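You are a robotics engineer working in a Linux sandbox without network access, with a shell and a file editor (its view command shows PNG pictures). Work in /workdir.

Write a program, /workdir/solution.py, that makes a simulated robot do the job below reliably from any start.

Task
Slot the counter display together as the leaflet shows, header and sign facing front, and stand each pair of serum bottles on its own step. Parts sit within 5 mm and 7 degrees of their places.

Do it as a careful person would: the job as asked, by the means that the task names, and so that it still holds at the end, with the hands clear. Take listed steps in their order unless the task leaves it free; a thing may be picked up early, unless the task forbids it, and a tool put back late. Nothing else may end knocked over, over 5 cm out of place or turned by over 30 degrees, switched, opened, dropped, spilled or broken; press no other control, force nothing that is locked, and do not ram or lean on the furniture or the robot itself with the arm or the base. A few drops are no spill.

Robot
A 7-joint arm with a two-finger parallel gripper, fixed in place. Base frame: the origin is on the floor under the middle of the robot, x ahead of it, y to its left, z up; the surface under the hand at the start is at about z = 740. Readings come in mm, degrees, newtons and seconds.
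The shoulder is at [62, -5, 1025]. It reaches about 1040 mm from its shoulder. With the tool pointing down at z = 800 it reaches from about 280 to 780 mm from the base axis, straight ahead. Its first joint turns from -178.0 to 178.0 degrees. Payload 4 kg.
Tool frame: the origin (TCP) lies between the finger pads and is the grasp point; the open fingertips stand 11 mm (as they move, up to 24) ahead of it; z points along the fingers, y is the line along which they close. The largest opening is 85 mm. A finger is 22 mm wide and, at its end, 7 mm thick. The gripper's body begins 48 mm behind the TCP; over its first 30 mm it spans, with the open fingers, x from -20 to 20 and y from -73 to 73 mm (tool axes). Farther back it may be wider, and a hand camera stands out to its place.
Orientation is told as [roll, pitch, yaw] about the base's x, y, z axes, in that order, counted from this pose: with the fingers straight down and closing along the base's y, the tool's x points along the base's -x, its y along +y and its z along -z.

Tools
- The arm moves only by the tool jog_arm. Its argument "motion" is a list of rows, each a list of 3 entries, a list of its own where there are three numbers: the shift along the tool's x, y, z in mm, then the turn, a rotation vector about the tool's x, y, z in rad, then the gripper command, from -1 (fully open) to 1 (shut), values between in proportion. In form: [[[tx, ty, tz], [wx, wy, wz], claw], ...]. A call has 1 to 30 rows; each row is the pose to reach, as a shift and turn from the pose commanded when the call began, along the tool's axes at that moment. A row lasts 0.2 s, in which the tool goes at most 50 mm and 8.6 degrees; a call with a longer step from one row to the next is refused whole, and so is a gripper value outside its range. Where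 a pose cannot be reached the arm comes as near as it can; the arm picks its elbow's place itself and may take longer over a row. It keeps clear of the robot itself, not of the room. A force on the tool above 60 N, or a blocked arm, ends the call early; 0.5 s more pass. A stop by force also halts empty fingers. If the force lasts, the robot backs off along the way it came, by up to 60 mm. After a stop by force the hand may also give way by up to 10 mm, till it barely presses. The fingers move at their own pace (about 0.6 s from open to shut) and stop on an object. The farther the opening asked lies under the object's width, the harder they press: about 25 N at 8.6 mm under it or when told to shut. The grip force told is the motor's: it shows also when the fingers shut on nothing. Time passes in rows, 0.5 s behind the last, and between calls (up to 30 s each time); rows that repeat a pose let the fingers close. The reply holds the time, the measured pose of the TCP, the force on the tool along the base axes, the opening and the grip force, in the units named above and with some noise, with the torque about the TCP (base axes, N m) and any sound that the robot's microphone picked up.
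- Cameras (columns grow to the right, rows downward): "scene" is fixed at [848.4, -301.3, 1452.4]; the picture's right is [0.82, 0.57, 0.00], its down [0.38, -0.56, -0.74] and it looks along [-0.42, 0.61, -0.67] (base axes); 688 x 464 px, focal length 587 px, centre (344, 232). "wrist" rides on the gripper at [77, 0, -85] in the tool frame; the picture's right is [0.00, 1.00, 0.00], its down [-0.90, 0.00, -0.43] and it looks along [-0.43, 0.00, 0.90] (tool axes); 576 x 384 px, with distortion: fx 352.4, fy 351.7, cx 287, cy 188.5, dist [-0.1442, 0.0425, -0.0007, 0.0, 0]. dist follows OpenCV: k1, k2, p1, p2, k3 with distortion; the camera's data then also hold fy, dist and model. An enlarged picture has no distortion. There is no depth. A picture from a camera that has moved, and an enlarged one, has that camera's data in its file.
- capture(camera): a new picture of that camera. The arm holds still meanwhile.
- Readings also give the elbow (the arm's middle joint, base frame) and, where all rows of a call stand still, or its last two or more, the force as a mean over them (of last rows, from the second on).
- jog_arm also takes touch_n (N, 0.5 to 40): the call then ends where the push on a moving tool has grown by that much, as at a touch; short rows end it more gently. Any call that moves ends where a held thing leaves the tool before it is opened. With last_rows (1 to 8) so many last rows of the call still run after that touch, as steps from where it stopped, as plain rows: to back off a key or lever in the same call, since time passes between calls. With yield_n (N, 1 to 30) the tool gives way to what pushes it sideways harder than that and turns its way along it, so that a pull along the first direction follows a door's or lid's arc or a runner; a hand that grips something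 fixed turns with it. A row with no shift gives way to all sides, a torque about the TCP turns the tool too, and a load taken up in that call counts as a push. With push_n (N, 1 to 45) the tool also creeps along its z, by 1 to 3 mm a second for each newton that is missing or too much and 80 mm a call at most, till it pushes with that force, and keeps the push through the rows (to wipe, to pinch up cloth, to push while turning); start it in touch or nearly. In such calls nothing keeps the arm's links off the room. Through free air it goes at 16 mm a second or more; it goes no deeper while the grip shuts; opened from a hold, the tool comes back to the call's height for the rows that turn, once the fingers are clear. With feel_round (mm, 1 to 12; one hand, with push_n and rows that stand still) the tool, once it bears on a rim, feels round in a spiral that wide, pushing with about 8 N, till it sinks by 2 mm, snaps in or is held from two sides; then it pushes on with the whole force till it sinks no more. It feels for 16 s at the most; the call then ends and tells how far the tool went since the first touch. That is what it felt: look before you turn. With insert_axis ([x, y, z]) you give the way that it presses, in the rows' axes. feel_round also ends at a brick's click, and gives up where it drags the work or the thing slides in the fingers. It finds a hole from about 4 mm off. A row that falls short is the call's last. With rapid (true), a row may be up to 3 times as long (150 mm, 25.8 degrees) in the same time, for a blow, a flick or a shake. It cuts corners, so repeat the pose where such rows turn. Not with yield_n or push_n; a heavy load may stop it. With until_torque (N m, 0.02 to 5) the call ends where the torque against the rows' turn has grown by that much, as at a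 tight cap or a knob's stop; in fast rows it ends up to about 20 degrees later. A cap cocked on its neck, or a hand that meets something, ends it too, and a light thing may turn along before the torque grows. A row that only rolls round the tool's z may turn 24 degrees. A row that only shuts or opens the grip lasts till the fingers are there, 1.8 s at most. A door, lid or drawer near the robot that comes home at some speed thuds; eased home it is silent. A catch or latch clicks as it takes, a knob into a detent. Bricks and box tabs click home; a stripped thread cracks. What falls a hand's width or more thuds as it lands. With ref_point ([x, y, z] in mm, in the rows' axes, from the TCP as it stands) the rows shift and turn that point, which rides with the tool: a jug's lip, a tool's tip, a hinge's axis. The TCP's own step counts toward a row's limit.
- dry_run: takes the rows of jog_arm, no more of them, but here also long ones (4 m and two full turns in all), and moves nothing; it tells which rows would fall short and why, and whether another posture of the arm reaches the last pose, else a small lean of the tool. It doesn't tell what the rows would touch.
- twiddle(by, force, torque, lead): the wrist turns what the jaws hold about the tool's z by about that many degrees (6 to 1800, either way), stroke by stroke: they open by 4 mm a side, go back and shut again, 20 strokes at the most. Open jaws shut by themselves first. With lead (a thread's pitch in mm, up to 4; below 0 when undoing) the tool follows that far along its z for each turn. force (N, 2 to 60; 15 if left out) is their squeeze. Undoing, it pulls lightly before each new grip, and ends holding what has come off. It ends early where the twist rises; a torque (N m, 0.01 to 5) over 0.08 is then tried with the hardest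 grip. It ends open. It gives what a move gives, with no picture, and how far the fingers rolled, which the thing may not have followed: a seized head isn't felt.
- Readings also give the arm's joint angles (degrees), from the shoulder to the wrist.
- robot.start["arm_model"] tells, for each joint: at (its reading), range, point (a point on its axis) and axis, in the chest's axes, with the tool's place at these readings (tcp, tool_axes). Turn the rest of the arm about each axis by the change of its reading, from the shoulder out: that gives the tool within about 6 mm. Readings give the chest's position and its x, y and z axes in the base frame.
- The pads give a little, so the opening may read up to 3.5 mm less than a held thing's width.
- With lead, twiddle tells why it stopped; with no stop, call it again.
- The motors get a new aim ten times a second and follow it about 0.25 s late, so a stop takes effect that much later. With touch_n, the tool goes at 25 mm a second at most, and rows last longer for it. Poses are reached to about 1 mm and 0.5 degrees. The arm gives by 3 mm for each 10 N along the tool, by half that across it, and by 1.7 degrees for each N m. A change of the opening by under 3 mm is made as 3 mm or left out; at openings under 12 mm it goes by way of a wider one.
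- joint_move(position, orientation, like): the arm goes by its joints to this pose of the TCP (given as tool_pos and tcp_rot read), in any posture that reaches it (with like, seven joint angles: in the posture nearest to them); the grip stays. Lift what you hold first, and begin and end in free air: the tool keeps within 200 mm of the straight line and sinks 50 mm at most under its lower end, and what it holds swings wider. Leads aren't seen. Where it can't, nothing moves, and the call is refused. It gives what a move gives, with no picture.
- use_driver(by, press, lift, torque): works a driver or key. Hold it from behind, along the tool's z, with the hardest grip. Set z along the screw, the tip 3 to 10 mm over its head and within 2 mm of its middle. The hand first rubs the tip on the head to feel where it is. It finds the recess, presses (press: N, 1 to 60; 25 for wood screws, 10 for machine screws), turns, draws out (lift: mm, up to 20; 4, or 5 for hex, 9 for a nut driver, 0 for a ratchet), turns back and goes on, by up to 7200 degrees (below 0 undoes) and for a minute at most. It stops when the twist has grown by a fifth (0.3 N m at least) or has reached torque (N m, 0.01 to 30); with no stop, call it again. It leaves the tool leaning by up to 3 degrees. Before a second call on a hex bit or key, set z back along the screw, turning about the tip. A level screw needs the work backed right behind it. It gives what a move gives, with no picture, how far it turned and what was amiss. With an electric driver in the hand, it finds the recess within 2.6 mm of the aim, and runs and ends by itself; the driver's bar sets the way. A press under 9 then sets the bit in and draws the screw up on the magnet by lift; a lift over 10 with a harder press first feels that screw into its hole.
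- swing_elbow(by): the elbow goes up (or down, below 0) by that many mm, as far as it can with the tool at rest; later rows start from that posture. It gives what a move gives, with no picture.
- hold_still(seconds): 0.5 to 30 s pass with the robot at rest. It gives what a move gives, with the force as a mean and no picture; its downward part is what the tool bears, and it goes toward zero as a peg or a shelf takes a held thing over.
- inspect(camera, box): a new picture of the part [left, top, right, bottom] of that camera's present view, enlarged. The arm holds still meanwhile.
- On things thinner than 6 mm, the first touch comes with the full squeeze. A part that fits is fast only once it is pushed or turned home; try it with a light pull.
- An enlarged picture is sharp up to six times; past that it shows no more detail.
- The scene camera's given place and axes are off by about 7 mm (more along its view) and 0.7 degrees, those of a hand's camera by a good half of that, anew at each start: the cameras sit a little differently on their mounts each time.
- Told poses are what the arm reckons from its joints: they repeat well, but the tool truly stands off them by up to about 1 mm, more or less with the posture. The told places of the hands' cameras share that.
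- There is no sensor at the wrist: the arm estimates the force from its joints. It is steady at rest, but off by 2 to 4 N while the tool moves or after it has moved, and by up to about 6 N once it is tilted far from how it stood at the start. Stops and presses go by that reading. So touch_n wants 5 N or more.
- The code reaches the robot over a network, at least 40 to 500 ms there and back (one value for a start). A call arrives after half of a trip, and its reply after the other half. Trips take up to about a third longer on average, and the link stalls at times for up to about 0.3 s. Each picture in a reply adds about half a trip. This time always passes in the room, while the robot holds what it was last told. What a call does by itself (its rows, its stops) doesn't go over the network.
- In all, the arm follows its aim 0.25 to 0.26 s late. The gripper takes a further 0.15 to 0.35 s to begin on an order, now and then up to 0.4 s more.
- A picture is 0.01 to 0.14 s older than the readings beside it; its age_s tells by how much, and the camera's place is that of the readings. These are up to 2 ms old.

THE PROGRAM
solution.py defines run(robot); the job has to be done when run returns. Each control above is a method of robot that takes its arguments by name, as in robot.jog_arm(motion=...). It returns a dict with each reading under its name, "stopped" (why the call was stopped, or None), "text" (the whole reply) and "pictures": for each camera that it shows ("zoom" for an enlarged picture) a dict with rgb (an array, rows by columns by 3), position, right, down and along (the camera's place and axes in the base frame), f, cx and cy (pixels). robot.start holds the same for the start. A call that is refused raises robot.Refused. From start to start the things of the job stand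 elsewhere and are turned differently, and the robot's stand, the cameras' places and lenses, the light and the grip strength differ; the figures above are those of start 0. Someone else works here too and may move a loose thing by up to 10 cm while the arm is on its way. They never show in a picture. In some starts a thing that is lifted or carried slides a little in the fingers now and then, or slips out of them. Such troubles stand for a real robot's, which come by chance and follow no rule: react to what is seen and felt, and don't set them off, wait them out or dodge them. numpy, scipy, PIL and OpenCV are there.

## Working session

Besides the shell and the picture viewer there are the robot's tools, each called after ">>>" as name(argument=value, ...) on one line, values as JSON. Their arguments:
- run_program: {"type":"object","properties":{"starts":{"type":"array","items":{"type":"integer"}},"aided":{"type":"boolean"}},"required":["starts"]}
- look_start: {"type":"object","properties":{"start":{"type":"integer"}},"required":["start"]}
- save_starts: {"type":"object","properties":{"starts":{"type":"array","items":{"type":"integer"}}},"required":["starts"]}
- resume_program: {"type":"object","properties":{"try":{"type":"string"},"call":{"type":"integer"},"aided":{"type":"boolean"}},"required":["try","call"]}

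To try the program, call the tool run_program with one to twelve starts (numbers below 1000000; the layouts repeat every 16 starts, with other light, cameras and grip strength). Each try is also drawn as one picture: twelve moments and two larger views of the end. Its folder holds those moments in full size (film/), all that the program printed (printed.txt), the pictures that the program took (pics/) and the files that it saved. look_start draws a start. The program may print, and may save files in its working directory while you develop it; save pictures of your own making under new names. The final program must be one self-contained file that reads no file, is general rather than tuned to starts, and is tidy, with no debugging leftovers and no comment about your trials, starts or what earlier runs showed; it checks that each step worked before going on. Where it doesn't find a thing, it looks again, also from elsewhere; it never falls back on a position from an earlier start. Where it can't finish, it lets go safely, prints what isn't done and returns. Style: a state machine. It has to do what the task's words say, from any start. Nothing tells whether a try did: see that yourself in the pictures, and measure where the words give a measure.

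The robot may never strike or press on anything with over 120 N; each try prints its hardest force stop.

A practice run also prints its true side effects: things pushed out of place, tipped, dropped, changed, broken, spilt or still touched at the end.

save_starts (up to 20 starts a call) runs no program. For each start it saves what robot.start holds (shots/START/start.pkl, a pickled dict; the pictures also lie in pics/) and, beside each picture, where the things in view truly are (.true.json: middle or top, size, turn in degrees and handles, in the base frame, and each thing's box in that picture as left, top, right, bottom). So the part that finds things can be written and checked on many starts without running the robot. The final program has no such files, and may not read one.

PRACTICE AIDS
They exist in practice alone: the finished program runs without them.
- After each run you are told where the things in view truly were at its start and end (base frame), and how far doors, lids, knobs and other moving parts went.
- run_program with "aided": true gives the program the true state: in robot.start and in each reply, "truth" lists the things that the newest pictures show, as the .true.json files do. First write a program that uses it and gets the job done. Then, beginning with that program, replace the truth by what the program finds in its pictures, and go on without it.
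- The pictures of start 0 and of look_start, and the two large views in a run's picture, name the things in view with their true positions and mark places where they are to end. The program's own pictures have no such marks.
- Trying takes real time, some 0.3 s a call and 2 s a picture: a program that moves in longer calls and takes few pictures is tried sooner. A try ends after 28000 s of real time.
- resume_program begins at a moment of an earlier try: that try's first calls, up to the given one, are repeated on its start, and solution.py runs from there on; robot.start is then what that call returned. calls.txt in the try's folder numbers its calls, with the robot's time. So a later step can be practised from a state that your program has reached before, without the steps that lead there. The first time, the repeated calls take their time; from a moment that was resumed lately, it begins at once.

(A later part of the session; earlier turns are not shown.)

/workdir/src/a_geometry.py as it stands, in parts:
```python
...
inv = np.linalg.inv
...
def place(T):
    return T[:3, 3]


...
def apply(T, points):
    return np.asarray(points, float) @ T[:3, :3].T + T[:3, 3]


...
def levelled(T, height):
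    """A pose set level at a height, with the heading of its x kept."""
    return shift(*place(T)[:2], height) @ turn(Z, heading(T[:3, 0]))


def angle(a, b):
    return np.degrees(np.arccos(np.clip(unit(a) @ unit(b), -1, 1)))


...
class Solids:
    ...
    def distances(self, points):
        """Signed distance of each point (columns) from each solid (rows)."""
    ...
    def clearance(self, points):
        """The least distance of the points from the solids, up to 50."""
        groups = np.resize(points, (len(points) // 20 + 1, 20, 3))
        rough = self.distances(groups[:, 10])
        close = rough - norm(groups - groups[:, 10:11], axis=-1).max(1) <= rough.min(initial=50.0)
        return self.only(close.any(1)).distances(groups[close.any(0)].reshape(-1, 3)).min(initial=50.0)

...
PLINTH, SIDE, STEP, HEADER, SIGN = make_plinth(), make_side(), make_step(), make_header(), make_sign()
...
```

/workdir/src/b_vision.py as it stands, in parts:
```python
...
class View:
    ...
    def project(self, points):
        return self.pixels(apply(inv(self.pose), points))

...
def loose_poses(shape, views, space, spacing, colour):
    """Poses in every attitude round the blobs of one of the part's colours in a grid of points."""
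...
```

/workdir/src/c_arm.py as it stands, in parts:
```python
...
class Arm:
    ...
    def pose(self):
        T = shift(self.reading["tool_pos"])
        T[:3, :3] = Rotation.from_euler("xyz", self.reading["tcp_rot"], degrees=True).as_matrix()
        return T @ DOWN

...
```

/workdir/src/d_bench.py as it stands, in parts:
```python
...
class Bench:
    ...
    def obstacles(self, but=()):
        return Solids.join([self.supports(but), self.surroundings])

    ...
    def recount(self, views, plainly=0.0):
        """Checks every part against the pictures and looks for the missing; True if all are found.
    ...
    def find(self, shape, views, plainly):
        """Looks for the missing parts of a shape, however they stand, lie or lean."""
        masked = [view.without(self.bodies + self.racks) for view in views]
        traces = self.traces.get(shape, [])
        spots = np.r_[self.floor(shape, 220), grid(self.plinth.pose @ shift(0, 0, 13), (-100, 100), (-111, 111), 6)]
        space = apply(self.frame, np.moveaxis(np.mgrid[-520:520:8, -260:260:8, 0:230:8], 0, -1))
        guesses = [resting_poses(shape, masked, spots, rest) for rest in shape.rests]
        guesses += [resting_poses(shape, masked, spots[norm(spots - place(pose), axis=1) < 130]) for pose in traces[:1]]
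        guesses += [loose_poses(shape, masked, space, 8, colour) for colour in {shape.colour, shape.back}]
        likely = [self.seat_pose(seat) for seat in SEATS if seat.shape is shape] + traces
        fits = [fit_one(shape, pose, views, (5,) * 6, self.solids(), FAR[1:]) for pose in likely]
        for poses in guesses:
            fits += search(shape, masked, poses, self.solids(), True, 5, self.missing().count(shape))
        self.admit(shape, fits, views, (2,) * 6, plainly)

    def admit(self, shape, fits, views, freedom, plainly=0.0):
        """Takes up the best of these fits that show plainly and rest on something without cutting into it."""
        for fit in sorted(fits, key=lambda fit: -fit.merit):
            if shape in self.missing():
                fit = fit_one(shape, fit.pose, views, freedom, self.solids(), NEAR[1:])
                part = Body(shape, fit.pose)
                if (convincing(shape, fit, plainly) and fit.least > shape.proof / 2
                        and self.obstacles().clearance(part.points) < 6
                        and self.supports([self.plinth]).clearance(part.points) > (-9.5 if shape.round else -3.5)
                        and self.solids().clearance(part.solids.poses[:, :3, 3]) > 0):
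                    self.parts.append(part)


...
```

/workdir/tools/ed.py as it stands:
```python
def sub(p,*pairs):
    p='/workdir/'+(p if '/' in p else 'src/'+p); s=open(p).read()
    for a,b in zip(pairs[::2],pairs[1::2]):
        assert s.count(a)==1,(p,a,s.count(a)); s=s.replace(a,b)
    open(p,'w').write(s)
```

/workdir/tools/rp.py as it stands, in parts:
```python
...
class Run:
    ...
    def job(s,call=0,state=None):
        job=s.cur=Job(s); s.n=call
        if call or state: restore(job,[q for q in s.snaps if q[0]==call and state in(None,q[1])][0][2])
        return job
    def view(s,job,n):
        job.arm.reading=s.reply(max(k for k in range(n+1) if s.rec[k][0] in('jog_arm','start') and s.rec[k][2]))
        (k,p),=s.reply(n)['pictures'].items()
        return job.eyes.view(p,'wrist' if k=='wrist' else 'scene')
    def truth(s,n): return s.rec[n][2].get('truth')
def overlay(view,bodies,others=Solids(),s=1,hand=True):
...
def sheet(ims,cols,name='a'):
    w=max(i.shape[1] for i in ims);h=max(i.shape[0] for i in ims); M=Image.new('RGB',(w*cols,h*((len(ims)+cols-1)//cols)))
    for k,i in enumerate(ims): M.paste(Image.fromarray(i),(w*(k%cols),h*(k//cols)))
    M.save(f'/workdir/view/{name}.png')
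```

>>> run_program(starts=[800,801,802,803,804,805,806,807,808,809,810,811], aided=true)

```text
start 800: the program ran to its end; ended at 614 s after 414 calls; force stops 0; side effects: none; picture: runs/053_start800/film.png
truly, at the start (base frame, mm): display side middle [313.0, 397.0, 824.0], turned -45.0 degrees; display side middle [270.0, 440.0, 824.0], turned -45.0 degrees; display step middle [712.0, 217.0, 763.0], turned -45.0 degrees; serum bottle middle [429.0, 168.0, 782.0], turned -20.0 degrees; serum bottle middle [313.0, 301.0, 782.0], turned -23.0 degrees; display step middle [655.0, 161.0, 763.0], turned -45.0 degrees; serum bottle middle [511.0, 86.0, 782.0], turned 30.0 degrees; serum bottle middle [400.0, 219.0, 782.0], turned -45.0 degrees; display step middle [599.0, 104.0, 763.0], turned -45.0 degrees; serum bottle middle [346.0, 250.0, 782.0], turned -70.0 degrees; serum bottle middle [470.0, 127.0, 782.0], turned 5.0 degrees; display header middle [362.0, 574.0, 800.0], turned -45.0 degrees; display sign middle [206.0, 511.0, 769.0], turned -45.0 degrees; display work board middle [458.0, 316.0, 750.0], turned -45.0 degrees; display plinth middle [486.0, 345.0, 761.0], turned -45.0 degrees
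truly, at the end (base frame, mm): display side middle [542.0, 304.0, 830.0], turned -45.0 degrees; display side middle [444.0, 403.0, 830.0], turned -45.0 degrees; display step middle [524.0, 386.0, 867.0], turned -45.0 degrees; serum bottle middle [472.0, 288.0, 850.0], turned -10.0 degrees; serum bottle middle [428.0, 334.0, 850.0], turned -26.0 degrees; display step middle [487.0, 348.0, 837.0], turned -45.0 degrees; serum bottle middle [509.0, 326.0, 880.0], turned 48.0 degrees; serum bottle middle [465.0, 371.0, 880.0], turned -33.0 degrees; display step middle [449.0, 311.0, 807.0], turned -45.0 degrees; serum bottle middle [502.0, 410.0, 910.0], turned -73.0 degrees; serum bottle middle [546.0, 363.0, 910.0], turned 35.0 degrees; display header middle [550.0, 410.0, 912.0], turned -45.0 degrees; display sign middle [417.0, 278.0, 781.0], turned -45.0 degrees; display work board middle [458.0, 316.0, 750.0], turned -45.0 degrees; display plinth middle [486.0, 346.0, 761.0], turned -45.0 degrees
The display stands complete.

start 801: the program ran to its end; ended at 581 s after 404 calls; force stops 0; side effects: none; picture: runs/053_start801/film.png
truly, at the start (base frame, mm): display side middle [383.0, 397.0, 824.0], turned -45.0 degrees; display side middle [341.0, 440.0, 824.0], turned -45.0 degrees; display step middle [783.0, 217.0, 763.0], turned -45.0 degrees; serum bottle middle [499.0, 185.0, 782.0], turned -29.0 degrees; serum bottle middle [367.0, 291.0, 782.0], turned 71.0 degrees; display step middle [726.0, 161.0, 763.0], turned -45.0 degrees; serum bottle middle [581.0, 86.0, 782.0], turned 30.0 degrees; serum bottle middle [458.0, 209.0, 782.0], turned -45.0 degrees; display step middle [670.0, 104.0, 763.0], turned -45.0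 degrees; serum bottle middle [417.0, 250.0, 782.0], turned -70.0 degrees; serum bottle middle [540.0, 127.0, 782.0], turned 5.0 degrees; display header middle [433.0, 574.0, 800.0], turned -45.0 degrees; display sign middle [277.0, 511.0, 769.0], turned -45.0 degrees; display work board middle [528.0, 316.0, 750.0], turned -45.0 degrees; display plinth middle [557.0, 345.0, 761.0], turned -45.0 degrees
truly, at the end (base frame, mm): display side middle [616.0, 303.0, 830.0], turned -45.0 degrees; display side middle [516.0, 402.0, 830.0], turned -45.0 degrees; display step middle [598.0, 384.0, 867.0], turned -45.0 degrees; serum bottle middle [546.0, 287.0, 850.0], turned -15.0 degrees; serum bottle middle [501.0, 332.0, 850.0], turned 60.0 degrees; display step middle [561.0, 347.0, 837.0], turned -45.0 degrees; serum bottle middle [584.0, 324.0, 880.0], turned 55.0 degrees; serum bottle middle [538.0, 369.0, 880.0], turned -11.0 degrees; display step middle [523.0, 309.0, 807.0], turned -45.0 degrees; serum bottle middle [575.0, 407.0, 910.0], turned -63.0 degrees; serum bottle middle [621.0, 362.0, 910.0], turned 35.0 degrees; display header middle [622.0, 409.0, 912.0], turned -45.0 degrees; display sign middle [491.0, 276.0, 781.0], turned -45.0 degrees; display work board middle [528.0, 316.0, 750.0], turned -45.0 degrees; display plinth middle [559.0, 346.0, 761.0], turned -45.0 degrees
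The display stands complete.

start 802: the program ran to its end; ended at 1123 s after 566 calls; force stops 0; side effects: none; picture: runs/053_start802/film.png
truly, at the start (base frame, mm): display side middle [313.0, 397.0, 824.0], turned -45.0 degrees; display side middle [270.0, 440.0, 824.0], turned -45.0 degrees; display step middle [712.0, 217.0, 763.0], turned -45.0 degrees; serum bottle middle [429.0, 168.0, 782.0], turned -20.0 degrees; serum bottle middle [293.0, 315.0, 782.0], turned 21.0 degrees; display step middle [655.0, 161.0, 763.0], turned -45.0 degrees; serum bottle middle [511.0, 86.0, 782.0], turned 30.0 degrees; serum bottle middle [387.0, 209.0, 782.0], turned -45.0 degrees; display step middle [599.0, 104.0, 763.0], turned -45.0 degrees; serum bottle middle [346.0, 250.0, 782.0], turned -70.0 degrees; serum bottle middle [485.0, 136.0, 782.0], turned -149.0 degrees; display header middle [362.0, 574.0, 800.0], turned -45.0 degrees; display sign middle [206.0, 511.0, 769.0], turned -45.0 degrees
truly, at the end (base frame, mm): display side middle [544.0, 304.0, 830.0], turned -45.0 degrees; display side middle [445.0, 403.0, 830.0], turned -45.0 degrees; display step middle [525.0, 385.0, 867.0], turned -45.0 degrees; serum bottle middle [473.0, 287.0, 850.0], turned -9.0 degrees; serum bottle middle [428.0, 333.0, 850.0], turned 17.0 degrees; display step middle [488.0, 348.0, 837.0], turned -45.0 degrees; serum bottle middle [511.0, 325.0, 880.0], turned 54.0 degrees; serum bottle middle [466.0, 371.0, 880.0], turned -32.0 degrees; display step middle [451.0, 310.0, 807.0], turned -45.0 degrees; serum bottle middle [504.0, 408.0, 910.0], turned -68.0 degrees; serum bottle middle [548.0, 364.0, 910.0], turned -126.0 degrees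; display header middle [551.0, 410.0, 912.0], turned -45.0 degrees; display sign middle [418.0, 277.0, 781.0], turned -45.0 degrees; display work board middle [458.0, 316.0, 750.0], turned -45.0 degrees; display plinth middle [487.0, 346.0, 761.0], turned -45.0 degrees
The display stands complete.

start 803: the program ran to its end; ended at 655 s after 357 calls; force stops 0; side effects: none; picture: runs/053_start803/film.png
truly, at the start (base frame, mm): display side middle [277.0, 574.0, 824.0], turned -45.0 degrees; display side middle [235.0, 617.0, 824.0], turned -45.0 degrees; display step middle [677.0, 394.0, 763.0], turned -45.0 degrees; serum bottle middle [393.0, 345.0, 782.0], turned -20.0 degrees; serum bottle middle [252.0, 500.0, 782.0], turned -98.0 degrees; display step middle [620.0, 337.0, 763.0], turned -45.0 degrees; serum bottle middle [475.0, 263.0, 782.0], turned 30.0 degrees; serum bottle middle [358.0, 399.0, 782.0], turned 75.0 degrees; display step middle [564.0, 281.0, 763.0], turned -45.0 degrees; serum bottle middle [311.0, 427.0, 782.0], turned -70.0 degrees; serum bottle middle [434.0, 304.0, 782.0], turned 5.0 degrees; display header middle [327.0, 751.0, 800.0], turned -45.0 degrees; display sign middle [171.0, 687.0, 769.0], turned -45.0 degrees; display work board middle [422.0, 493.0, 750.0], turned -45.0 degrees; display plinth middle [451.0, 522.0, 761.0], turned -45.0 degrees
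truly, at the end (base frame, mm): display side middle [510.0, 478.0, 830.0], turned -45.0 degrees; display side middle [411.0, 577.0, 830.0], turned -45.0 degrees; display step middle [493.0, 559.0, 867.0], turned 135.0 degrees; serum bottle middle [394.0, 506.0, 850.0], turned -4.0 degrees; serum bottle middle [440.0, 461.0, 850.0], turned -126.0 degrees; display step middle [455.0, 522.0, 837.0], turned 135.0 degrees; serum bottle middle [432.0, 544.0, 880.0], turned 58.0 degrees; serum bottle middle [478.0, 500.0, 880.0], turned 73.0 degrees; display step middle [417.0, 485.0, 807.0], turned 135.0 degrees; serum bottle middle [517.0, 536.0, 910.0], turned -88.0 degrees; serum bottle middle [469.0, 581.0, 910.0], turned 19.0 degrees; display header middle [517.0, 584.0, 912.0], turned -45.0 degrees; display sign middle [385.0, 451.0, 781.0], turned -44.0 degrees; display work board middle [422.0, 493.0, 750.0], turned -45.0 degrees; display plinth middle [454.0, 521.0, 761.0], turned -45.0 degrees
The display stands complete.

start 804: the program ran to its end; ended at 592 s after 403 calls; force stops 0; side effects: none; picture: runs/053_start804/film.png
truly, at the start (base frame, mm): display side middle [383.0, 468.0, 824.0], turned -45.0 degrees; display side middle [341.0, 511.0, 824.0], turned -45.0 degrees; display step middle [783.0, 288.0, 763.0], turned -45.0 degrees; serum bottle middle [503.0, 256.0, 782.0], turned -175.0 degrees; serum bottle middle [376.0, 362.0, 782.0], turned -95.0 degrees; display step middle [726.0, 231.0, 763.0], turned -45.0 degrees; serum bottle middle [581.0, 157.0, 782.0], turned 30.0 degrees; serum bottle middle [458.0, 280.0, 782.0], turned -45.0 degrees; display step middle [670.0, 175.0, 763.0], turned -45.0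 degrees; serum bottle middle [417.0, 321.0, 782.0], turned -70.0 degrees; serum bottle middle [540.0, 198.0, 782.0], turned 5.0 degrees; display header middle [433.0, 645.0, 800.0], turned -45.0 degrees; display sign middle [277.0, 581.0, 769.0], turned -45.0 degrees; display work board middle [528.0, 387.0, 750.0], turned -45.0 degrees; display plinth middle [557.0, 416.0, 761.0], turned -45.0 degrees
truly, at the end (base frame, mm): display side middle [615.0, 373.0, 830.0], turned -45.0 degrees; display side middle [516.0, 472.0, 830.0], turned -45.0 degrees; display step middle [597.0, 453.0, 867.0], turned -45.0 degrees; serum bottle middle [545.0, 356.0, 850.0], turned 178.0 degrees; serum bottle middle [499.0, 402.0, 850.0], turned -106.0 degrees; display step middle [559.0, 416.0, 837.0], turned -45.0 degrees; serum bottle middle [582.0, 394.0, 880.0], turned 42.0 degrees; serum bottle middle [536.0, 438.0, 880.0], turned -34.0 degrees; display step middle [522.0, 379.0, 807.0], turned -45.0 degrees; serum bottle middle [574.0, 476.0, 910.0], turned -74.0 degrees; serum bottle middle [619.0, 431.0, 910.0], turned 7.0 degrees; display header middle [621.0, 479.0, 912.0], turned -45.0 degrees; display sign middle [488.0, 347.0, 781.0], turned -45.0 degrees; display work board middle [528.0, 387.0, 750.0], turned -45.0 degrees; display plinth middle [558.0, 416.0, 761.0], turned -45.0 degrees
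The display stands complete.

start 805: the program ran to its end; ended at 592 s after 354 calls; force stops 0; side effects: none; picture: runs/053_start805/film.png
truly, at the start (base frame, mm): display side middle [313.0, 468.0, 824.0], turned -45.0 degrees; display side middle [270.0, 511.0, 824.0], turned -45.0 degrees; display step middle [712.0, 288.0, 763.0], turned -45.0 degrees; serum bottle middle [429.0, 239.0, 782.0], turned -20.0 degrees; serum bottle middle [305.0, 362.0, 782.0], turned -95.0 degrees; display step middle [655.0, 231.0, 763.0], turned -45.0 degrees; serum bottle middle [491.0, 149.0, 782.0], turned 39.0 degrees; serum bottle middle [387.0, 280.0, 782.0], turned -45.0 degrees; display step middle [590.0, 201.0, 763.0], turned 137.0 degrees; serum bottle middle [346.0, 321.0, 782.0], turned -70.0 degrees; serum bottle middle [470.0, 198.0, 782.0], turned 5.0 degrees; display header middle [362.0, 645.0, 800.0], turned -45.0 degrees; display sign middle [206.0, 581.0, 769.0], turned -45.0 degrees; display work board middle [458.0, 387.0, 750.0], turned -45.0 degrees
truly, at the end (base frame, mm): display side middle [544.0, 372.0, 830.0], turned -45.0 degrees; display side middle [446.0, 471.0, 830.0], turned -45.0 degrees; display step middle [526.0, 453.0, 867.0], turned -46.0 degrees; serum bottle middle [474.0, 355.0, 850.0], turned -16.0 degrees; serum bottle middle [429.0, 401.0, 850.0], turned -101.0 degrees; display step middle [489.0, 416.0, 837.0], turned -45.0 degrees; serum bottle middle [511.0, 394.0, 880.0], turned 70.0 degrees; serum bottle middle [466.0, 439.0, 880.0], turned -34.0 degrees; display step middle [452.0, 378.0, 807.0], turned 135.0 degrees; serum bottle middle [504.0, 476.0, 910.0], turned -73.0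 degrees; serum bottle middle [548.0, 430.0, 910.0], turned 26.0 degrees; display header middle [551.0, 477.0, 912.0], turned -45.0 degrees; display sign middle [419.0, 346.0, 781.0], turned -45.0 degrees; display work board middle [458.0, 387.0, 750.0], turned -45.0 degrees; display plinth middle [488.0, 415.0, 761.0], turned -45.0 degrees
The display stands complete.

start 806: the program ran to its end; ended at 619 s after 408 calls; force stops 0; side effects: none; picture: runs/053_start806/film.png
truly, at the start (base frame, mm): display side middle [313.0, 468.0, 824.0], turned -45.0 degrees; display side middle [270.0, 511.0, 824.0], turned -45.0 degrees; display step middle [712.0, 288.0, 763.0], turned -45.0 degrees; serum bottle middle [429.0, 239.0, 782.0], turned -20.0 degrees; serum bottle middle [305.0, 362.0, 782.0], turned -95.0 degrees; display step middle [655.0, 231.0, 763.0], turned -45.0 degrees; serum bottle middle [499.0, 141.0, 782.0], turned 105.0 degrees; serum bottle middle [387.0, 280.0, 782.0], turned -45.0 degrees; display step middle [599.0, 175.0, 763.0], turned -45.0 degrees; serum bottle middle [346.0, 321.0, 782.0], turned -70.0 degrees; serum bottle middle [470.0, 198.0, 782.0], turned 5.0 degrees; display header middle [362.0, 645.0, 800.0], turned -45.0 degrees; display sign middle [206.0, 581.0, 769.0], turned -45.0 degrees; display work board middle [458.0, 387.0, 750.0], turned -45.0 degrees; display plinth middle [486.0, 416.0, 761.0], turned -45.0 degrees
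truly, at the end (base frame, mm): display side middle [543.0, 373.0, 830.0], turned -45.0 degrees; display side middle [444.0, 472.0, 830.0], turned -45.0 degrees; display step middle [525.0, 454.0, 867.0], turned -45.0 degrees; serum bottle middle [472.0, 356.0, 850.0], turned -11.0 degrees; serum bottle middle [427.0, 400.0, 850.0], turned -99.0 degrees; display step middle [488.0, 416.0, 837.0], turned -45.0 degrees; serum bottle middle [511.0, 394.0, 880.0], turned 136.0 degrees; serum bottle middle [464.0, 438.0, 880.0], turned -36.0 degrees; display step middle [450.0, 379.0, 807.0], turned -45.0 degrees; serum bottle middle [504.0, 477.0, 910.0], turned -78.0 degrees; serum bottle middle [548.0, 431.0, 910.0], turned 31.0 degrees; display header middle [549.0, 479.0, 912.0], turned -45.0 degrees; display sign middle [417.0, 346.0, 781.0], turned -45.0 degrees; display plinth middle [487.0, 416.0, 761.0], turned -45.0 degrees; display work board middle [458.0, 387.0, 750.0], turned -45.0 degrees
The display stands complete.

start 807: the program ran to its end; ended at 712 s after 441 calls; force stops 0; side effects: none; picture: runs/053_start807/film.png
truly, at the start (base frame, mm): display side middle [313.0, 468.0, 824.0], turned -45.0 degrees; display side middle [270.0, 511.0, 824.0], turned -45.0 degrees; display step middle [739.0, 286.0, 763.0], turned -32.0 degrees; serum bottle middle [429.0, 239.0, 782.0], turned -20.0 degrees; serum bottle middle [284.0, 385.0, 782.0], turned 146.0 degrees; display step middle [655.0, 231.0, 763.0], turned -45.0 degrees; serum bottle middle [511.0, 157.0, 782.0], turned 30.0 degrees; serum bottle middle [387.0, 280.0, 782.0], turned -45.0 degrees; display step middle [599.0, 175.0, 763.0], turned -45.0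 degrees; serum bottle middle [346.0, 321.0, 782.0], turned -70.0 degrees; serum bottle middle [470.0, 198.0, 782.0], turned 5.0 degrees; display header middle [362.0, 645.0, 800.0], turned -45.0 degrees; display sign middle [206.0, 581.0, 769.0], turned -45.0 degrees
truly, at the end (base frame, mm): display side middle [543.0, 375.0, 830.0], turned -45.0 degrees; display side middle [444.0, 475.0, 830.0], turned -46.0 degrees; display step middle [525.0, 457.0, 867.0], turned -45.0 degrees; serum bottle middle [428.0, 406.0, 850.0], turned -1.0 degrees; serum bottle middle [472.0, 360.0, 850.0], turned 128.0 degrees; display step middle [487.0, 420.0, 837.0], turned -46.0 degrees; serum bottle middle [511.0, 397.0, 880.0], turned 127.0 degrees; serum bottle middle [465.0, 443.0, 880.0], turned -45.0 degrees; display step middle [450.0, 383.0, 807.0], turned -46.0 degrees; serum bottle middle [504.0, 479.0, 910.0], turned -76.0 degrees; serum bottle middle [549.0, 434.0, 910.0], turned 23.0 degrees; display header middle [551.0, 481.0, 912.0], turned -46.0 degrees; display sign middle [417.0, 349.0, 781.0], turned -46.0 degrees; display work board middle [457.0, 387.0, 750.0], turned -45.0 degrees; display plinth middle [487.0, 418.0, 761.0], turned -46.0 degrees
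The display stands complete.

start 808: the program ran to its end; ended at 663 s after 404 calls; force stops 0; side effects: none; picture: runs/053_start808/film.png
truly, at the start (base frame, mm): display side middle [383.0, 468.0, 824.0], turned -45.0 degrees; display side middle [341.0, 511.0, 824.0], turned -45.0 degrees; display step middle [783.0, 288.0, 763.0], turned -45.0 degrees; serum bottle middle [499.0, 239.0, 782.0], turned -20.0 degrees; serum bottle middle [376.0, 362.0, 782.0], turned -95.0 degrees; display step middle [726.0, 231.0, 763.0], turned -45.0 degrees; serum bottle middle [581.0, 157.0, 782.0], turned 30.0 degrees; serum bottle middle [458.0, 280.0, 782.0], turned -45.0 degrees; display step middle [670.0, 175.0, 763.0], turned -45.0 degrees; serum bottle middle [417.0, 321.0, 782.0], turned -70.0 degrees; serum bottle middle [540.0, 198.0, 782.0], turned 5.0 degrees; display header middle [433.0, 645.0, 800.0], turned -45.0 degrees; display sign middle [277.0, 581.0, 769.0], turned -45.0 degrees; display work board middle [528.0, 387.0, 750.0], turned -45.0 degrees; display plinth middle [557.0, 416.0, 761.0], turned -45.0 degrees
truly, at the end (base frame, mm): display side middle [615.0, 373.0, 830.0], turned -45.0 degrees; display side middle [516.0, 472.0, 830.0], turned -45.0 degrees; display step middle [596.0, 454.0, 867.0], turned -45.0 degrees; serum bottle middle [544.0, 356.0, 850.0], turned -18.0 degrees; serum bottle middle [499.0, 402.0, 850.0], turned -104.0 degrees; display step middle [560.0, 416.0, 837.0], turned -45.0 degrees; serum bottle middle [582.0, 395.0, 880.0], turned 40.0 degrees; serum bottle middle [537.0, 439.0, 880.0], turned -31.0 degrees; display step middle [521.0, 379.0, 807.0], turned -45.0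 degrees; serum bottle middle [574.0, 477.0, 910.0], turned -62.0 degrees; serum bottle middle [618.0, 431.0, 910.0], turned 18.0 degrees; display header middle [622.0, 478.0, 912.0], turned -45.0 degrees; display sign middle [269.0, 573.0, 771.0], turned -45.0 degrees; display plinth middle [558.0, 416.0, 761.0], turned -45.0 degrees; display work board middle [528.0, 387.0, 750.0], turned -45.0 degrees; display leaflet middle [734.0, 629.0, 873.0], turned -47.0 degrees
Stopped: too many looks for a way to take the sign
Not done: sign

start 809: the program ran to its end; ended at 582 s after 418 calls; force stops 0; side effects: none; picture: runs/053_start809/film.png
truly, at the start (base frame, mm): display side middle [348.0, 503.0, 824.0], turned -45.0 degrees; display side middle [305.0, 546.0, 824.0], turned -45.0 degrees; display step middle [747.0, 323.0, 763.0], turned -45.0 degrees; serum bottle middle [464.0, 274.0, 782.0], turned -20.0 degrees; serum bottle middle [341.0, 397.0, 782.0], turned -95.0 degrees; display step middle [691.0, 267.0, 763.0], turned -45.0 degrees; serum bottle middle [546.0, 192.0, 782.0], turned 30.0 degrees; serum bottle middle [423.0, 315.0, 782.0], turned -45.0 degrees; display step middle [634.0, 210.0, 763.0], turned -45.0 degrees; serum bottle middle [397.0, 351.0, 782.0], turned -71.0 degrees; serum bottle middle [505.0, 233.0, 782.0], turned 5.0 degrees; display header middle [397.0, 680.0, 800.0], turned -45.0 degrees; display sign middle [242.0, 617.0, 769.0], turned -45.0 degrees; display work board middle [493.0, 422.0, 750.0], turned -45.0 degrees; display plinth middle [522.0, 451.0, 761.0], turned -45.0 degrees
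truly, at the end (base frame, mm): display side middle [579.0, 407.0, 830.0], turned -45.0 degrees; display side middle [480.0, 506.0, 830.0], turned -45.0 degrees; display step middle [561.0, 488.0, 867.0], turned -45.0 degrees; serum bottle middle [509.0, 391.0, 850.0], turned -4.0 degrees; serum bottle middle [465.0, 437.0, 850.0], turned -101.0 degrees; display step middle [523.0, 451.0, 837.0], turned -45.0 degrees; serum bottle middle [547.0, 430.0, 880.0], turned 55.0 degrees; serum bottle middle [500.0, 474.0, 880.0], turned -48.0 degrees; display step middle [487.0, 413.0, 807.0], turned -45.0 degrees; serum bottle middle [539.0, 511.0, 910.0], turned -123.0 degrees; serum bottle middle [583.0, 467.0, 910.0], turned 18.0 degrees; display header middle [586.0, 513.0, 912.0], turned -45.0 degrees; display sign middle [453.0, 381.0, 781.0], turned -45.0 degrees; display work board middle [492.0, 422.0, 750.0], turned -45.0 degrees; display plinth middle [522.0, 450.0, 761.0], turned -45.0 degrees
The display stands complete.

start 810: the program ran to its end; ended at 954 s after 513 calls; force stops 0; side effects: none; picture: runs/053_start810/film.png
truly, at the start (base frame, mm): display side middle [454.0, 468.0, 824.0], turned -45.0 degrees; display side middle [412.0, 511.0, 824.0], turned -45.0 degrees; display step middle [853.0, 288.0, 763.0], turned -45.0 degrees; serum bottle middle [570.0, 239.0, 782.0], turned -20.0 degrees; serum bottle middle [436.0, 355.0, 782.0], turned 142.0 degrees; display step middle [797.0, 231.0, 763.0], turned -45.0 degrees; serum bottle middle [652.0, 157.0, 782.0], turned 30.0 degrees; serum bottle middle [529.0, 280.0, 782.0], turned -45.0 degrees; display step middle [740.0, 175.0, 763.0], turned -45.0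 degrees; serum bottle middle [488.0, 321.0, 782.0], turned -70.0 degrees; serum bottle middle [611.0, 198.0, 782.0], turned 5.0 degrees; display header middle [503.0, 645.0, 800.0], turned -45.0 degrees; display sign middle [348.0, 581.0, 769.0], turned -45.0 degrees
truly, at the end (base frame, mm): display side middle [686.0, 377.0, 830.0], turned -45.0 degrees; display side middle [587.0, 477.0, 830.0], turned -45.0 degrees; display step middle [667.0, 458.0, 867.0], turned -45.0 degrees; serum bottle middle [616.0, 360.0, 850.0], turned -17.0 degrees; serum bottle middle [571.0, 406.0, 850.0], turned 148.0 degrees; display step middle [630.0, 421.0, 837.0], turned -45.0 degrees; serum bottle middle [653.0, 397.0, 880.0], turned 40.0 degrees; serum bottle middle [608.0, 444.0, 880.0], turned -28.0 degrees; display step middle [593.0, 384.0, 807.0], turned -45.0 degrees; serum bottle middle [644.0, 480.0, 910.0], turned -72.0 degrees; serum bottle middle [689.0, 435.0, 910.0], turned -5.0 degrees; display header middle [694.0, 483.0, 912.0], turned -45.0 degrees; display sign middle [474.0, 444.0, 779.0], turned 135.0 degrees; display plinth middle [630.0, 420.0, 761.0], turned -45.0 degrees; display work board middle [600.0, 389.0, 750.0], turned -45.0 degrees; display leaflet middle [890.0, 527.0, 873.0], turned -51.0 degrees
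Stopped: no way to put the sign down
Not done: sign

start 811: the program ran to its end; ended at 669 s after 455 calls; force stops 0; side effects: none; picture: runs/053_start811/film.png
truly, at the start (base frame, mm): display side middle [313.0, 468.0, 824.0], turned -45.0 degrees; display side middle [270.0, 511.0, 824.0], turned -45.0 degrees; display step middle [712.0, 288.0, 763.0], turned -45.0 degrees; serum bottle middle [429.0, 239.0, 782.0], turned -20.0 degrees; serum bottle middle [280.0, 369.0, 782.0], turned 105.0 degrees; display step middle [655.0, 231.0, 763.0], turned -45.0 degrees; serum bottle middle [511.0, 157.0, 782.0], turned 30.0 degrees; serum bottle middle [385.0, 287.0, 782.0], turned 91.0 degrees; display step middle [599.0, 175.0, 763.0], turned -45.0 degrees; serum bottle middle [346.0, 321.0, 782.0], turned -70.0 degrees; serum bottle middle [470.0, 198.0, 782.0], turned 5.0 degrees; display header middle [362.0, 645.0, 800.0], turned -45.0 degrees; display sign middle [206.0, 581.0, 769.0], turned -45.0 degrees; display work board middle [458.0, 387.0, 750.0], turned -45.0 degrees; display plinth middle [486.0, 416.0, 761.0], turned -45.0 degrees
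truly, at the end (base frame, mm): display side middle [544.0, 373.0, 830.0], turned -45.0 degrees; display side middle [444.0, 471.0, 830.0], turned -45.0 degrees; display step middle [525.0, 454.0, 867.0], turned -44.0 degrees; serum bottle middle [427.0, 400.0, 850.0], turned -1.0 degrees; serum bottle middle [473.0, 355.0, 850.0], turned 94.0 degrees; display step middle [487.0, 416.0, 837.0], turned -45.0 degrees; serum bottle middle [463.0, 438.0, 880.0], turned 60.0 degrees; serum bottle middle [510.0, 393.0, 880.0], turned -142.0 degrees; display step middle [450.0, 378.0, 807.0], turned -45.0 degrees; serum bottle middle [503.0, 476.0, 910.0], turned -107.0 degrees; serum bottle middle [548.0, 432.0, 910.0], turned 26.0 degrees; display header middle [550.0, 477.0, 912.0], turned -44.0 degrees; display sign middle [417.0, 347.0, 781.0], turned -45.0 degrees; display work board middle [458.0, 387.0, 750.0], turned -45.0 degrees; display plinth middle [487.0, 416.0, 761.0], turned -45.0 degrees
The display stands complete.
```

```bash
cd /workdir; PYTHONPATH=tools:$PYTHONPATH python tools/lg.py 053 0 | cut -c1-140; for d in runs/053_*; do echo $d $(grep -c "choose>approach sign" $d/log.txt) $(grep "DROP" $d/log.txt | cut -c8-) $(grep -A3 DROP $d/log.txt | grep -o "search>choose missing \[.*\] [^ ]*([^)]*)t[0-9]*" | cut -c14-); done
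```

```text
== 053_start800 layout 0 613s The display stands complete.
   END worst mm bottle 3.5, deg side 0
== 053_start801 layout 1 581s The display stands complete.
   END worst mm bottle 1.9, deg side 0
== 053_start802 layout 2 1122s The display stands complete.
   END worst mm bottle 2.7, deg side 0
== 053_start803 layout 3 654s The display stands complete.
   END worst mm bottle 2.4, deg sign 1
== 053_start804 layout 4 591s The display stands complete.
   END worst mm step 1.4, deg side 0
== 053_start805 layout 5 591s The display stands complete.
   END worst mm bottle 1.1, deg step 1
== 053_start806 layout 6 619s The display stands complete.
   END worst mm bottle 1.7, deg side 0
== 053_start807 layout 7 711s The display stands complete.
   END worst mm bottle 2.1, deg side 1
== 053_start808 layout 8 663s Stopped: too many looks for a way to take the sign
Not done: sign
   END worst mm sign 315.6, deg sign 38
== 053_start809 layout 9 582s The display stands complete.
   END worst mm bottle 2.9, deg side 0
== 053_start810 layout 10 908s Stopped: no way to put the sign down
Not done: sign
   END worst mm sign 127.4, deg sign 180
== 053_start811 layout 11 669s The display stands complete.
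   END worst mm bottle 2.2, deg step 1
runs/053_start800 3 sign share 0.77 at [-55. -96. 134.] missing [] sign(-56.0 -96.9 47.5)t0
runs/053_start801 2 sign share 0.55 at [-158. -87. 133.]
runs/053_start802 8 sign share 0.31 at [-278. -82. 133.]
runs/053_start803 1 sign share 0.96 at [ 4. -97. 96.]
runs/053_start804 2 sign share 0.35 at [-248. -83. 134.]
runs/053_start805 1 sign share 0.93 at [ 1. -96. 114.]
runs/053_start806 2 sign share 0.70 at [-83. -93. 133.] missing [] sign(-81.3 -91.1 46.7)t1
runs/053_start807 2 sign share 0.81 at [-42. -96. 135.]
runs/053_start808 1 sign share 0.20 at [-314. -81. 127.]
runs/053_start809 3 sign share 0.47 at [-187. -87. 134.]
runs/053_start810 3 sign share 0.32 at [-264. -87. 136.]
runs/053_start811 2 sign share 0.40 at [-233. -85. 134.]
```

```bash
cd /workdir && for s in 808 810; do echo == $s; sed -n '/DROP/,$p' runs/053_start$s/log.txt | sed 's/; the commanded pose is//; s/| base fit//' | cut -c1-130 | awk 'NR<=16 || NR>26' | tail -32; done; cat > /tmp/u.py <<'E'
from rp import *
ims=[]
for s in (808,810):
    r=Run(f'053_start{s}')
    n0,st,blob=r.snaps[-1]; job=r.job(n0,st)
    ns=[n for n in range(len(r.rec)) if r.rec[n][0]=='inspect'][-2:][0]
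    v=r.view(job,ns); t=[q for q in r.truth(ns) if q['name']=='display sign']
    c=v.project(np.array([t[0]['centre']],float))[0] if t else (344,232); h=90
    im=overlay(v,[p for p in job.bench.parts if p.shape is SIGN],hand=False)
    ims.append(cv2.warpAffine(im,np.array([[200/h,0,200-c[0]*200/h],[0,200/h,200-c[1]*200/h]]),(400,400),flags=cv2.INTER_CUBIC))
sheet(ims,2)
E
PYTHONPATH=tools:$PYTHONPATH python /tmp/u.py
```

```text
== 808
   DROP sign share 0.20 at [-314.  -81.  127.]
   ! 336 None ['heard: thud'] F [-0.8, -0.9, -1.1] w 10.0
334 454s carry>EXC 
336 457s recover>search 
338 498s search>choose missing ['sign']  err(-1.0 -0.6 -0.6) tilt 0/0 cpu40
357 498s choose>search 
357 565s search>choose missing ['sign']  err(-1.2 -0.6 -0.3) tilt 0/0 cpu42
376 565s choose>search 
376 630s search>choose missing [] sign(-37.6 219.1 32.8)t6 err(-1.2 -0.6 -0.0) tilt 0/0 cpu39
395 630s choose>search 
395 663s search>choose missing [] sign(-37.7 218.8 32.8)t6 err(-1.1 -0.4 0.0) tilt 0/0
404 663s choose>EXC 
== 810
   DROP sign share 0.32 at [-264.  -87.  136.]
   ! 447 None ['heard: thud'] F [-0.1, -0.9, 1.6] w 9.9
445 741s carry>EXC 
447 744s recover>search 
449 758s search>choose missing [] sign(-267.2 -63.0 11.7)t91 err(0.6 -1.3 -0.4) tilt 0/0 cpu15
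458 758s choose>approach sign cost 19.0 to '' lean 0.0 0.0 tilt 19 75 w42s at(-159.0 -88.3 40.0)t90 cpu42
458 798s approach>grasp  fit 626/0.99 err(1.6 -0.0 -0.7) tilt 91/90
462 817s grasp>lift w 42.5 look 252/1.00/1.00
   ! 476 stopped in row 17: the held thing left the tool [] F [0.0, -0.7, 0.7] w 26.4
475 823s carry>EXC 
476 826s recover>search 
478 841s search>choose missing [] sign(-206.5 -77.4 13.9)t91 err(0.7 -1.6 -0.4) tilt 0/0 cpu15
487 841s choose>approach sign cost 18.1 to '' lean 0.5 0.0 tilt 16 75 w42s at(-159.0 -88.3 40.0)t90 cpu41
487 881s approach>grasp  fit 632/0.92 err(1.3 -0.6 -0.9) tilt 90/90
491 898s grasp>lift w 42.0 look 265/0.71/0.43
506 908s aim>EXC slip(-1.1 2.2 -7.8 0.4 0.5 -0.1) fit 420/0.99 err(-2.1 -1.6 -0.2) tilt 90/90  3168/0.88 err(-1.8 -1.4 -0.4) tilt 
```

View /workdir/view/a.png

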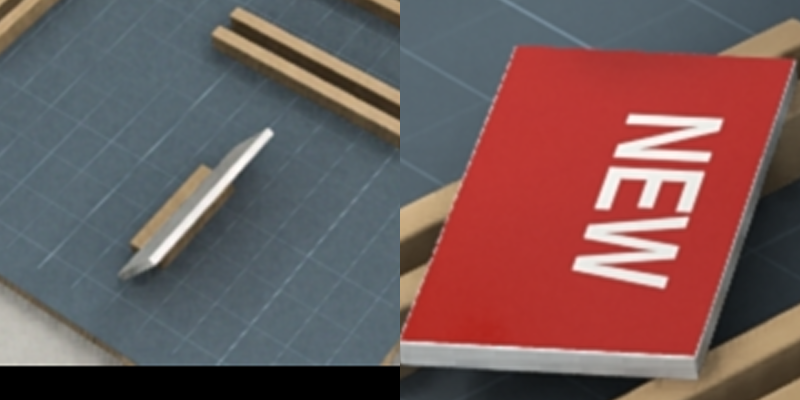

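```bash
cd /workdir && sed -n '/^def colour_scores/,$p' src/b_vision.py
```

```text
def colour_scores(shape, poses, views, depth, others=None, stride=1):
    """How well each pose puts the model's colours just inside its outline and not outside."""
    edges = Edges(shape.sparse_edges.table[::stride])
    total = np.zeros(len(poses))
    for view in views:
        shown = np.ones(len(edges.point), bool)
        if others is not None:
            shown = ~others.hide(view.eye, apply(poses[0], edges.point), -1)
        within = np.flatnonzero(view.holds(view.project(poses[:, :3, 3]), -60))
        for batch in np.array_split(within, len(within) // 2000 + 1):
            T = (inv(view.pose) @ poses[batch]).astype(np.float32)
            R, origin = T[:, :3, :3], T[:, :3, 3]
            eyes = -np.einsum("nij,ni->nj", R, origin)
            n, k = np.nonzero(edges.showing(eyes) & shown)
            ahead = np.einsum("nij,nj->ni", R[n], edges.point[k].astype(np.float32)) + origin[n]
            along = np.einsum("nij,nj->ni", R[n], edges.along[k].astype(np.float32))
            at, out, scale = view.trace(ahead, along)
            across = out * np.maximum(scale * depth, 1.5)[:, None]
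            inner, known = view.look_up(at - across, edges.colour[k])
            outer, _ = view.look_up(at + across, edges.colour[k])
            weight = known * edges.length[k]
            if not shape.round:
                weight = weight * np.clip(4 * (unit(eyes[n] - edges.point[k]) * edges.normal[k]).sum(1), 0, 1)
            total[batch] += np.bincount(n, (inner * (1.3 - outer) - 0.45) * weight, len(T))
    return total


def climb(shape, pose, views, spread, others=None, rounds=6):
    """Improves a pose's colour score by trying ever smaller random changes."""
    random = np.random.default_rng(0)
    best = pose[None]
    for k in range(rounds):
        change = random.normal(size=(160, 6)) * spread * 0.68 ** k
        change[:len(best)] = 0
        poses = best[np.arange(len(change)) % len(best)]
        poses[:, :3, :3] = Rotation.from_rotvec(change[:, 3:], degrees=True).as_matrix() @ poses[:, :3, :3]
        poses[:, :3, 3] += change[:, :3]
        scores = colour_scores(shape, poses, views, max(shape.band * 0.8 ** k, 1.5), others)
        best = poses[np.argsort(-scores)[:6]]
    return best[0]


def colour_at(points, views, colour):
    """How plainly the pictures show a colour at each point."""
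    shown, known = np.swapaxes([view.look_up(view.project(points), colour) for view in views], 0, 1)
    return (shown * known).sum(0) / (known.sum(0) + 0.5)


def spread_out(turns, middles):
    poses = np.tile(turns, (len(middles), 1, 1))
    poses[:, :3, 3] += np.repeat(middles, len(turns), 0)
    return poses


def resting_poses(shape, views, spots, rest=UPRIGHT):
    """Poses in one way of lying, at those spots of a top where the part's colour stands out."""
    heights = apply(rest, shape.points)[:, 2]
    middles = spots - Z * heights.min()
    probes = middles + Z * (heights.max() if shape in (PLINTH, STEP) else 0)
    colour = shape.back if rest[2, 1] > 0.9 else shape.colour
    near = (X, -X, Y, -Y, Z, -Z) if shape in (SIGN, HEADER) else (np.zeros(3),)
    strength = np.max([colour_at(probes + step * 10, views, colour) for step in near], 0)
    if colour == WHITE:
        ring = [turn(Z, yaw)[:3, 0] * 30 for yaw in range(0, 360, 45)]
        strength -= np.min([colour_at(probes + step, views, colour) for step in ring], 0)
    order = np.argsort(-strength)[:2500 if colour == WHITE else 900]
    turns = np.array([turn(Z, yaw) @ rest for yaw in range(5, shape.headings(rest), 10)])
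    return spread_out(turns, middles[order[strength[order] > 0.12]])


def loose_poses(shape, views, space, spacing, colour):
    """Poses in every attitude round the blobs of one of the part's colours in a grid of points."""
    size = np.ptp(shape.points, axis=0).max() / spacing
    points = space.reshape(-1, 3)
    strength = colour_at(points, views, colour).reshape(space.shape[:3]) ** 2
    blobs = gaussian_filter(strength, size / 10) - 0.8 * gaussian_filter(strength, (size / 3, size / 3, 0))
    turns = np.tile(np.eye(4), (150 if shape.round else 700, 1, 1))
    turns[:, :3, :3] = Rotation.random(len(turns), 0).as_matrix()
    turns[:, :3, 3] = -turns[:, :3, :3] @ shape.points.mean(0)
    return spread_out(turns, points[np.argsort(-blobs.ravel())[:160]])


def search(shape, views, poses, others=Solids(), tilts=False, seeds=4, wanted=1):
    """Finds parts from rough poses; returns Fits, the likeliest first.

    It ends when the wanted number show plainly, or when that many seeds have been tried.
    """
    if len(others.poses) and len(poses):
        middles, index = np.unique(poses[:, :3, 3].round(), axis=0, return_inverse=True)
        free = np.concatenate([others.distances(some).min(0) > 0.5 for some in np.array_split(middles, 20)])
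        poses = poses[free[index.ravel()]]
    if not len(poses):
        return []
    poses = poses[np.argsort(-colour_scores(shape, poses, views, shape.band, stride=5))[:5000]]
    scores = colour_scores(shape, poses, views, shape.band)
    fits = []
    while len(fits) < seeds and wanted and scores.max() > -np.inf:
        seed = poses[scores.argmax()]
        alike = np.einsum("nij,ij->n", poses[:, :3, :3], seed[:3, :3]) > 2.6
        scores[alike & (norm(poses[:, :3, 3] - place(seed), axis=1) < 25)] = -np.inf
        pose = climb(shape, seed, views, (6, 6, 6, 7, 7, 7) if tilts else (5, 5, 0, 0, 0, 6), others)
        freedom = ANY_POSE if tilts else RESTING
        fit = fit_one(shape, pose, views, freedom, others, (4, *NEAR))
        rivals = [fit_one(shape, fit.pose @ change, views, freedom, others) for change in shape.lookalikes]
        fit = max([fit, *rivals], key=lambda fit: fit.support * (fit.seen > 50))
        solids = shape.solids.at(fit.pose)
        if fit.support > shape.proof + 0.2 and fit.least > shape.proof and others.clearance(solids.poses[:, :3, 3]) > 0:
            scores[solids.distances(poses[:, :3, 3]).min(0) < 10] = -np.inf
            others, wanted = Solids.join([others, solids]), wanted - 1
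        fits.append(fit)
    return sorted(fits, key=lambda fit: -fit.merit)
```

```bash
cd /workdir && PYTHONPATH=tools:$PYTHONPATH python - <<'E'
from ed import sub
sub('src/d_bench.py','''        space = apply(self.frame, np.moveaxis(np.mgrid[-520:520:8, -260:260:8, 0:230:8], 0, -1))
''','''        spaces = [(self.frame, np.mgrid[-520:520:8, -260:260:8, 0:230:8])]
        spaces += [(levelled(pose, self.level), np.mgrid[-80:81:8, -80:81:8, 0:81:8]) for pose in traces[:1]]
''','''        guesses += [loose_poses(shape, masked, space, 8, colour) for colour in {shape.colour, shape.back}]
''','''        guesses += [loose_poses(shape, masked, apply(frame, np.moveaxis(space, 0, -1)), 8, colour)
                    for frame, space in spaces for colour in {shape.colour, shape.back}]
''','''                        and self.obstacles().clearance(part.points) < 6
''','''                        and self.obstacles().clearance(part.points) < 6
                        and self.surroundings.distances(part.points).min(0).max() > 0
''')
E
cat > /tmp/u.py <<'E'
from rp import *
r=Run('053_start808')
job=r.job(338,'search'); b=job.bench
ns=[n for n in range(339,358) if r.rec[n][0] in('capture','inspect')]
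print(ns,[r.rec[n][0][0] for n in ns],[apply(inv(b.frame),place(p)) for p in b.traces[SIGN]])
t=[q for q in r.truth(ns[0]) if q['name']=='display sign'][0]; print(apply(inv(b.frame),t['centre']),t['tilt'])
views=[r.view(job,n) for n in ns[:5]]
ad=b.admit
def admit(shape,fits,*a):
    for f in sorted(fits,key=lambda f:-f.merit)[:6]: print(apply(inv(b.frame),place(f.pose)),round(angle(f.pose[:3,2],Z)),round(f.seen),round(f.support,2),round(f.least,2))
    ad(shape,fits,*a)
b.admit=admit
t=time.time(); print(b.recount(views,0.35),time.time()-t)
ims=[]
for v in views[:4]:
    c=v.project(np.array([[269,573,771.]]))[0]; h=70
    im=np.clip(v.image*v.camera.gains*1.2,0,255).astype(np.uint8)
    ims.append(cv2.warpAffine(im,np.array([[130/h,0,130-c[0]*130/h],[0,130/h,130-c[1]*130/h]]),(260,260),flags=cv2.INTER_CUBIC))
sheet(ims,4)
E
PYTHONPATH=tools:$PYTHONPATH python /tmp/u.py
```

```text
[341, 343, 345, 346, 347, 349, 351, 353, 355, 356, 357] ['c', 'c', 'c', 'i', 'i', 'c', 'c', 'c', 'c', 'i', 'i'] [array([-314.45,  -80.6 ,   20.07])]
[-313.7   -93.22   22.96] 38
[-315.46  -92.72   22.89] 142 647 0.98 0.94
[-315.46  -92.72   22.89] 142 647 0.98 0.94
[-141.23 -220.75   -7.78] 60 764 0.55 0.08
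[-287.6  -219.99    1.82] 121 707 0.54 0.04
[-300.55 -219.98    1.52] 121 664 0.55 0.02
[-142.65 -219.82  -11.51] 100 838 0.5 0.03
True 17.33408546447754
```

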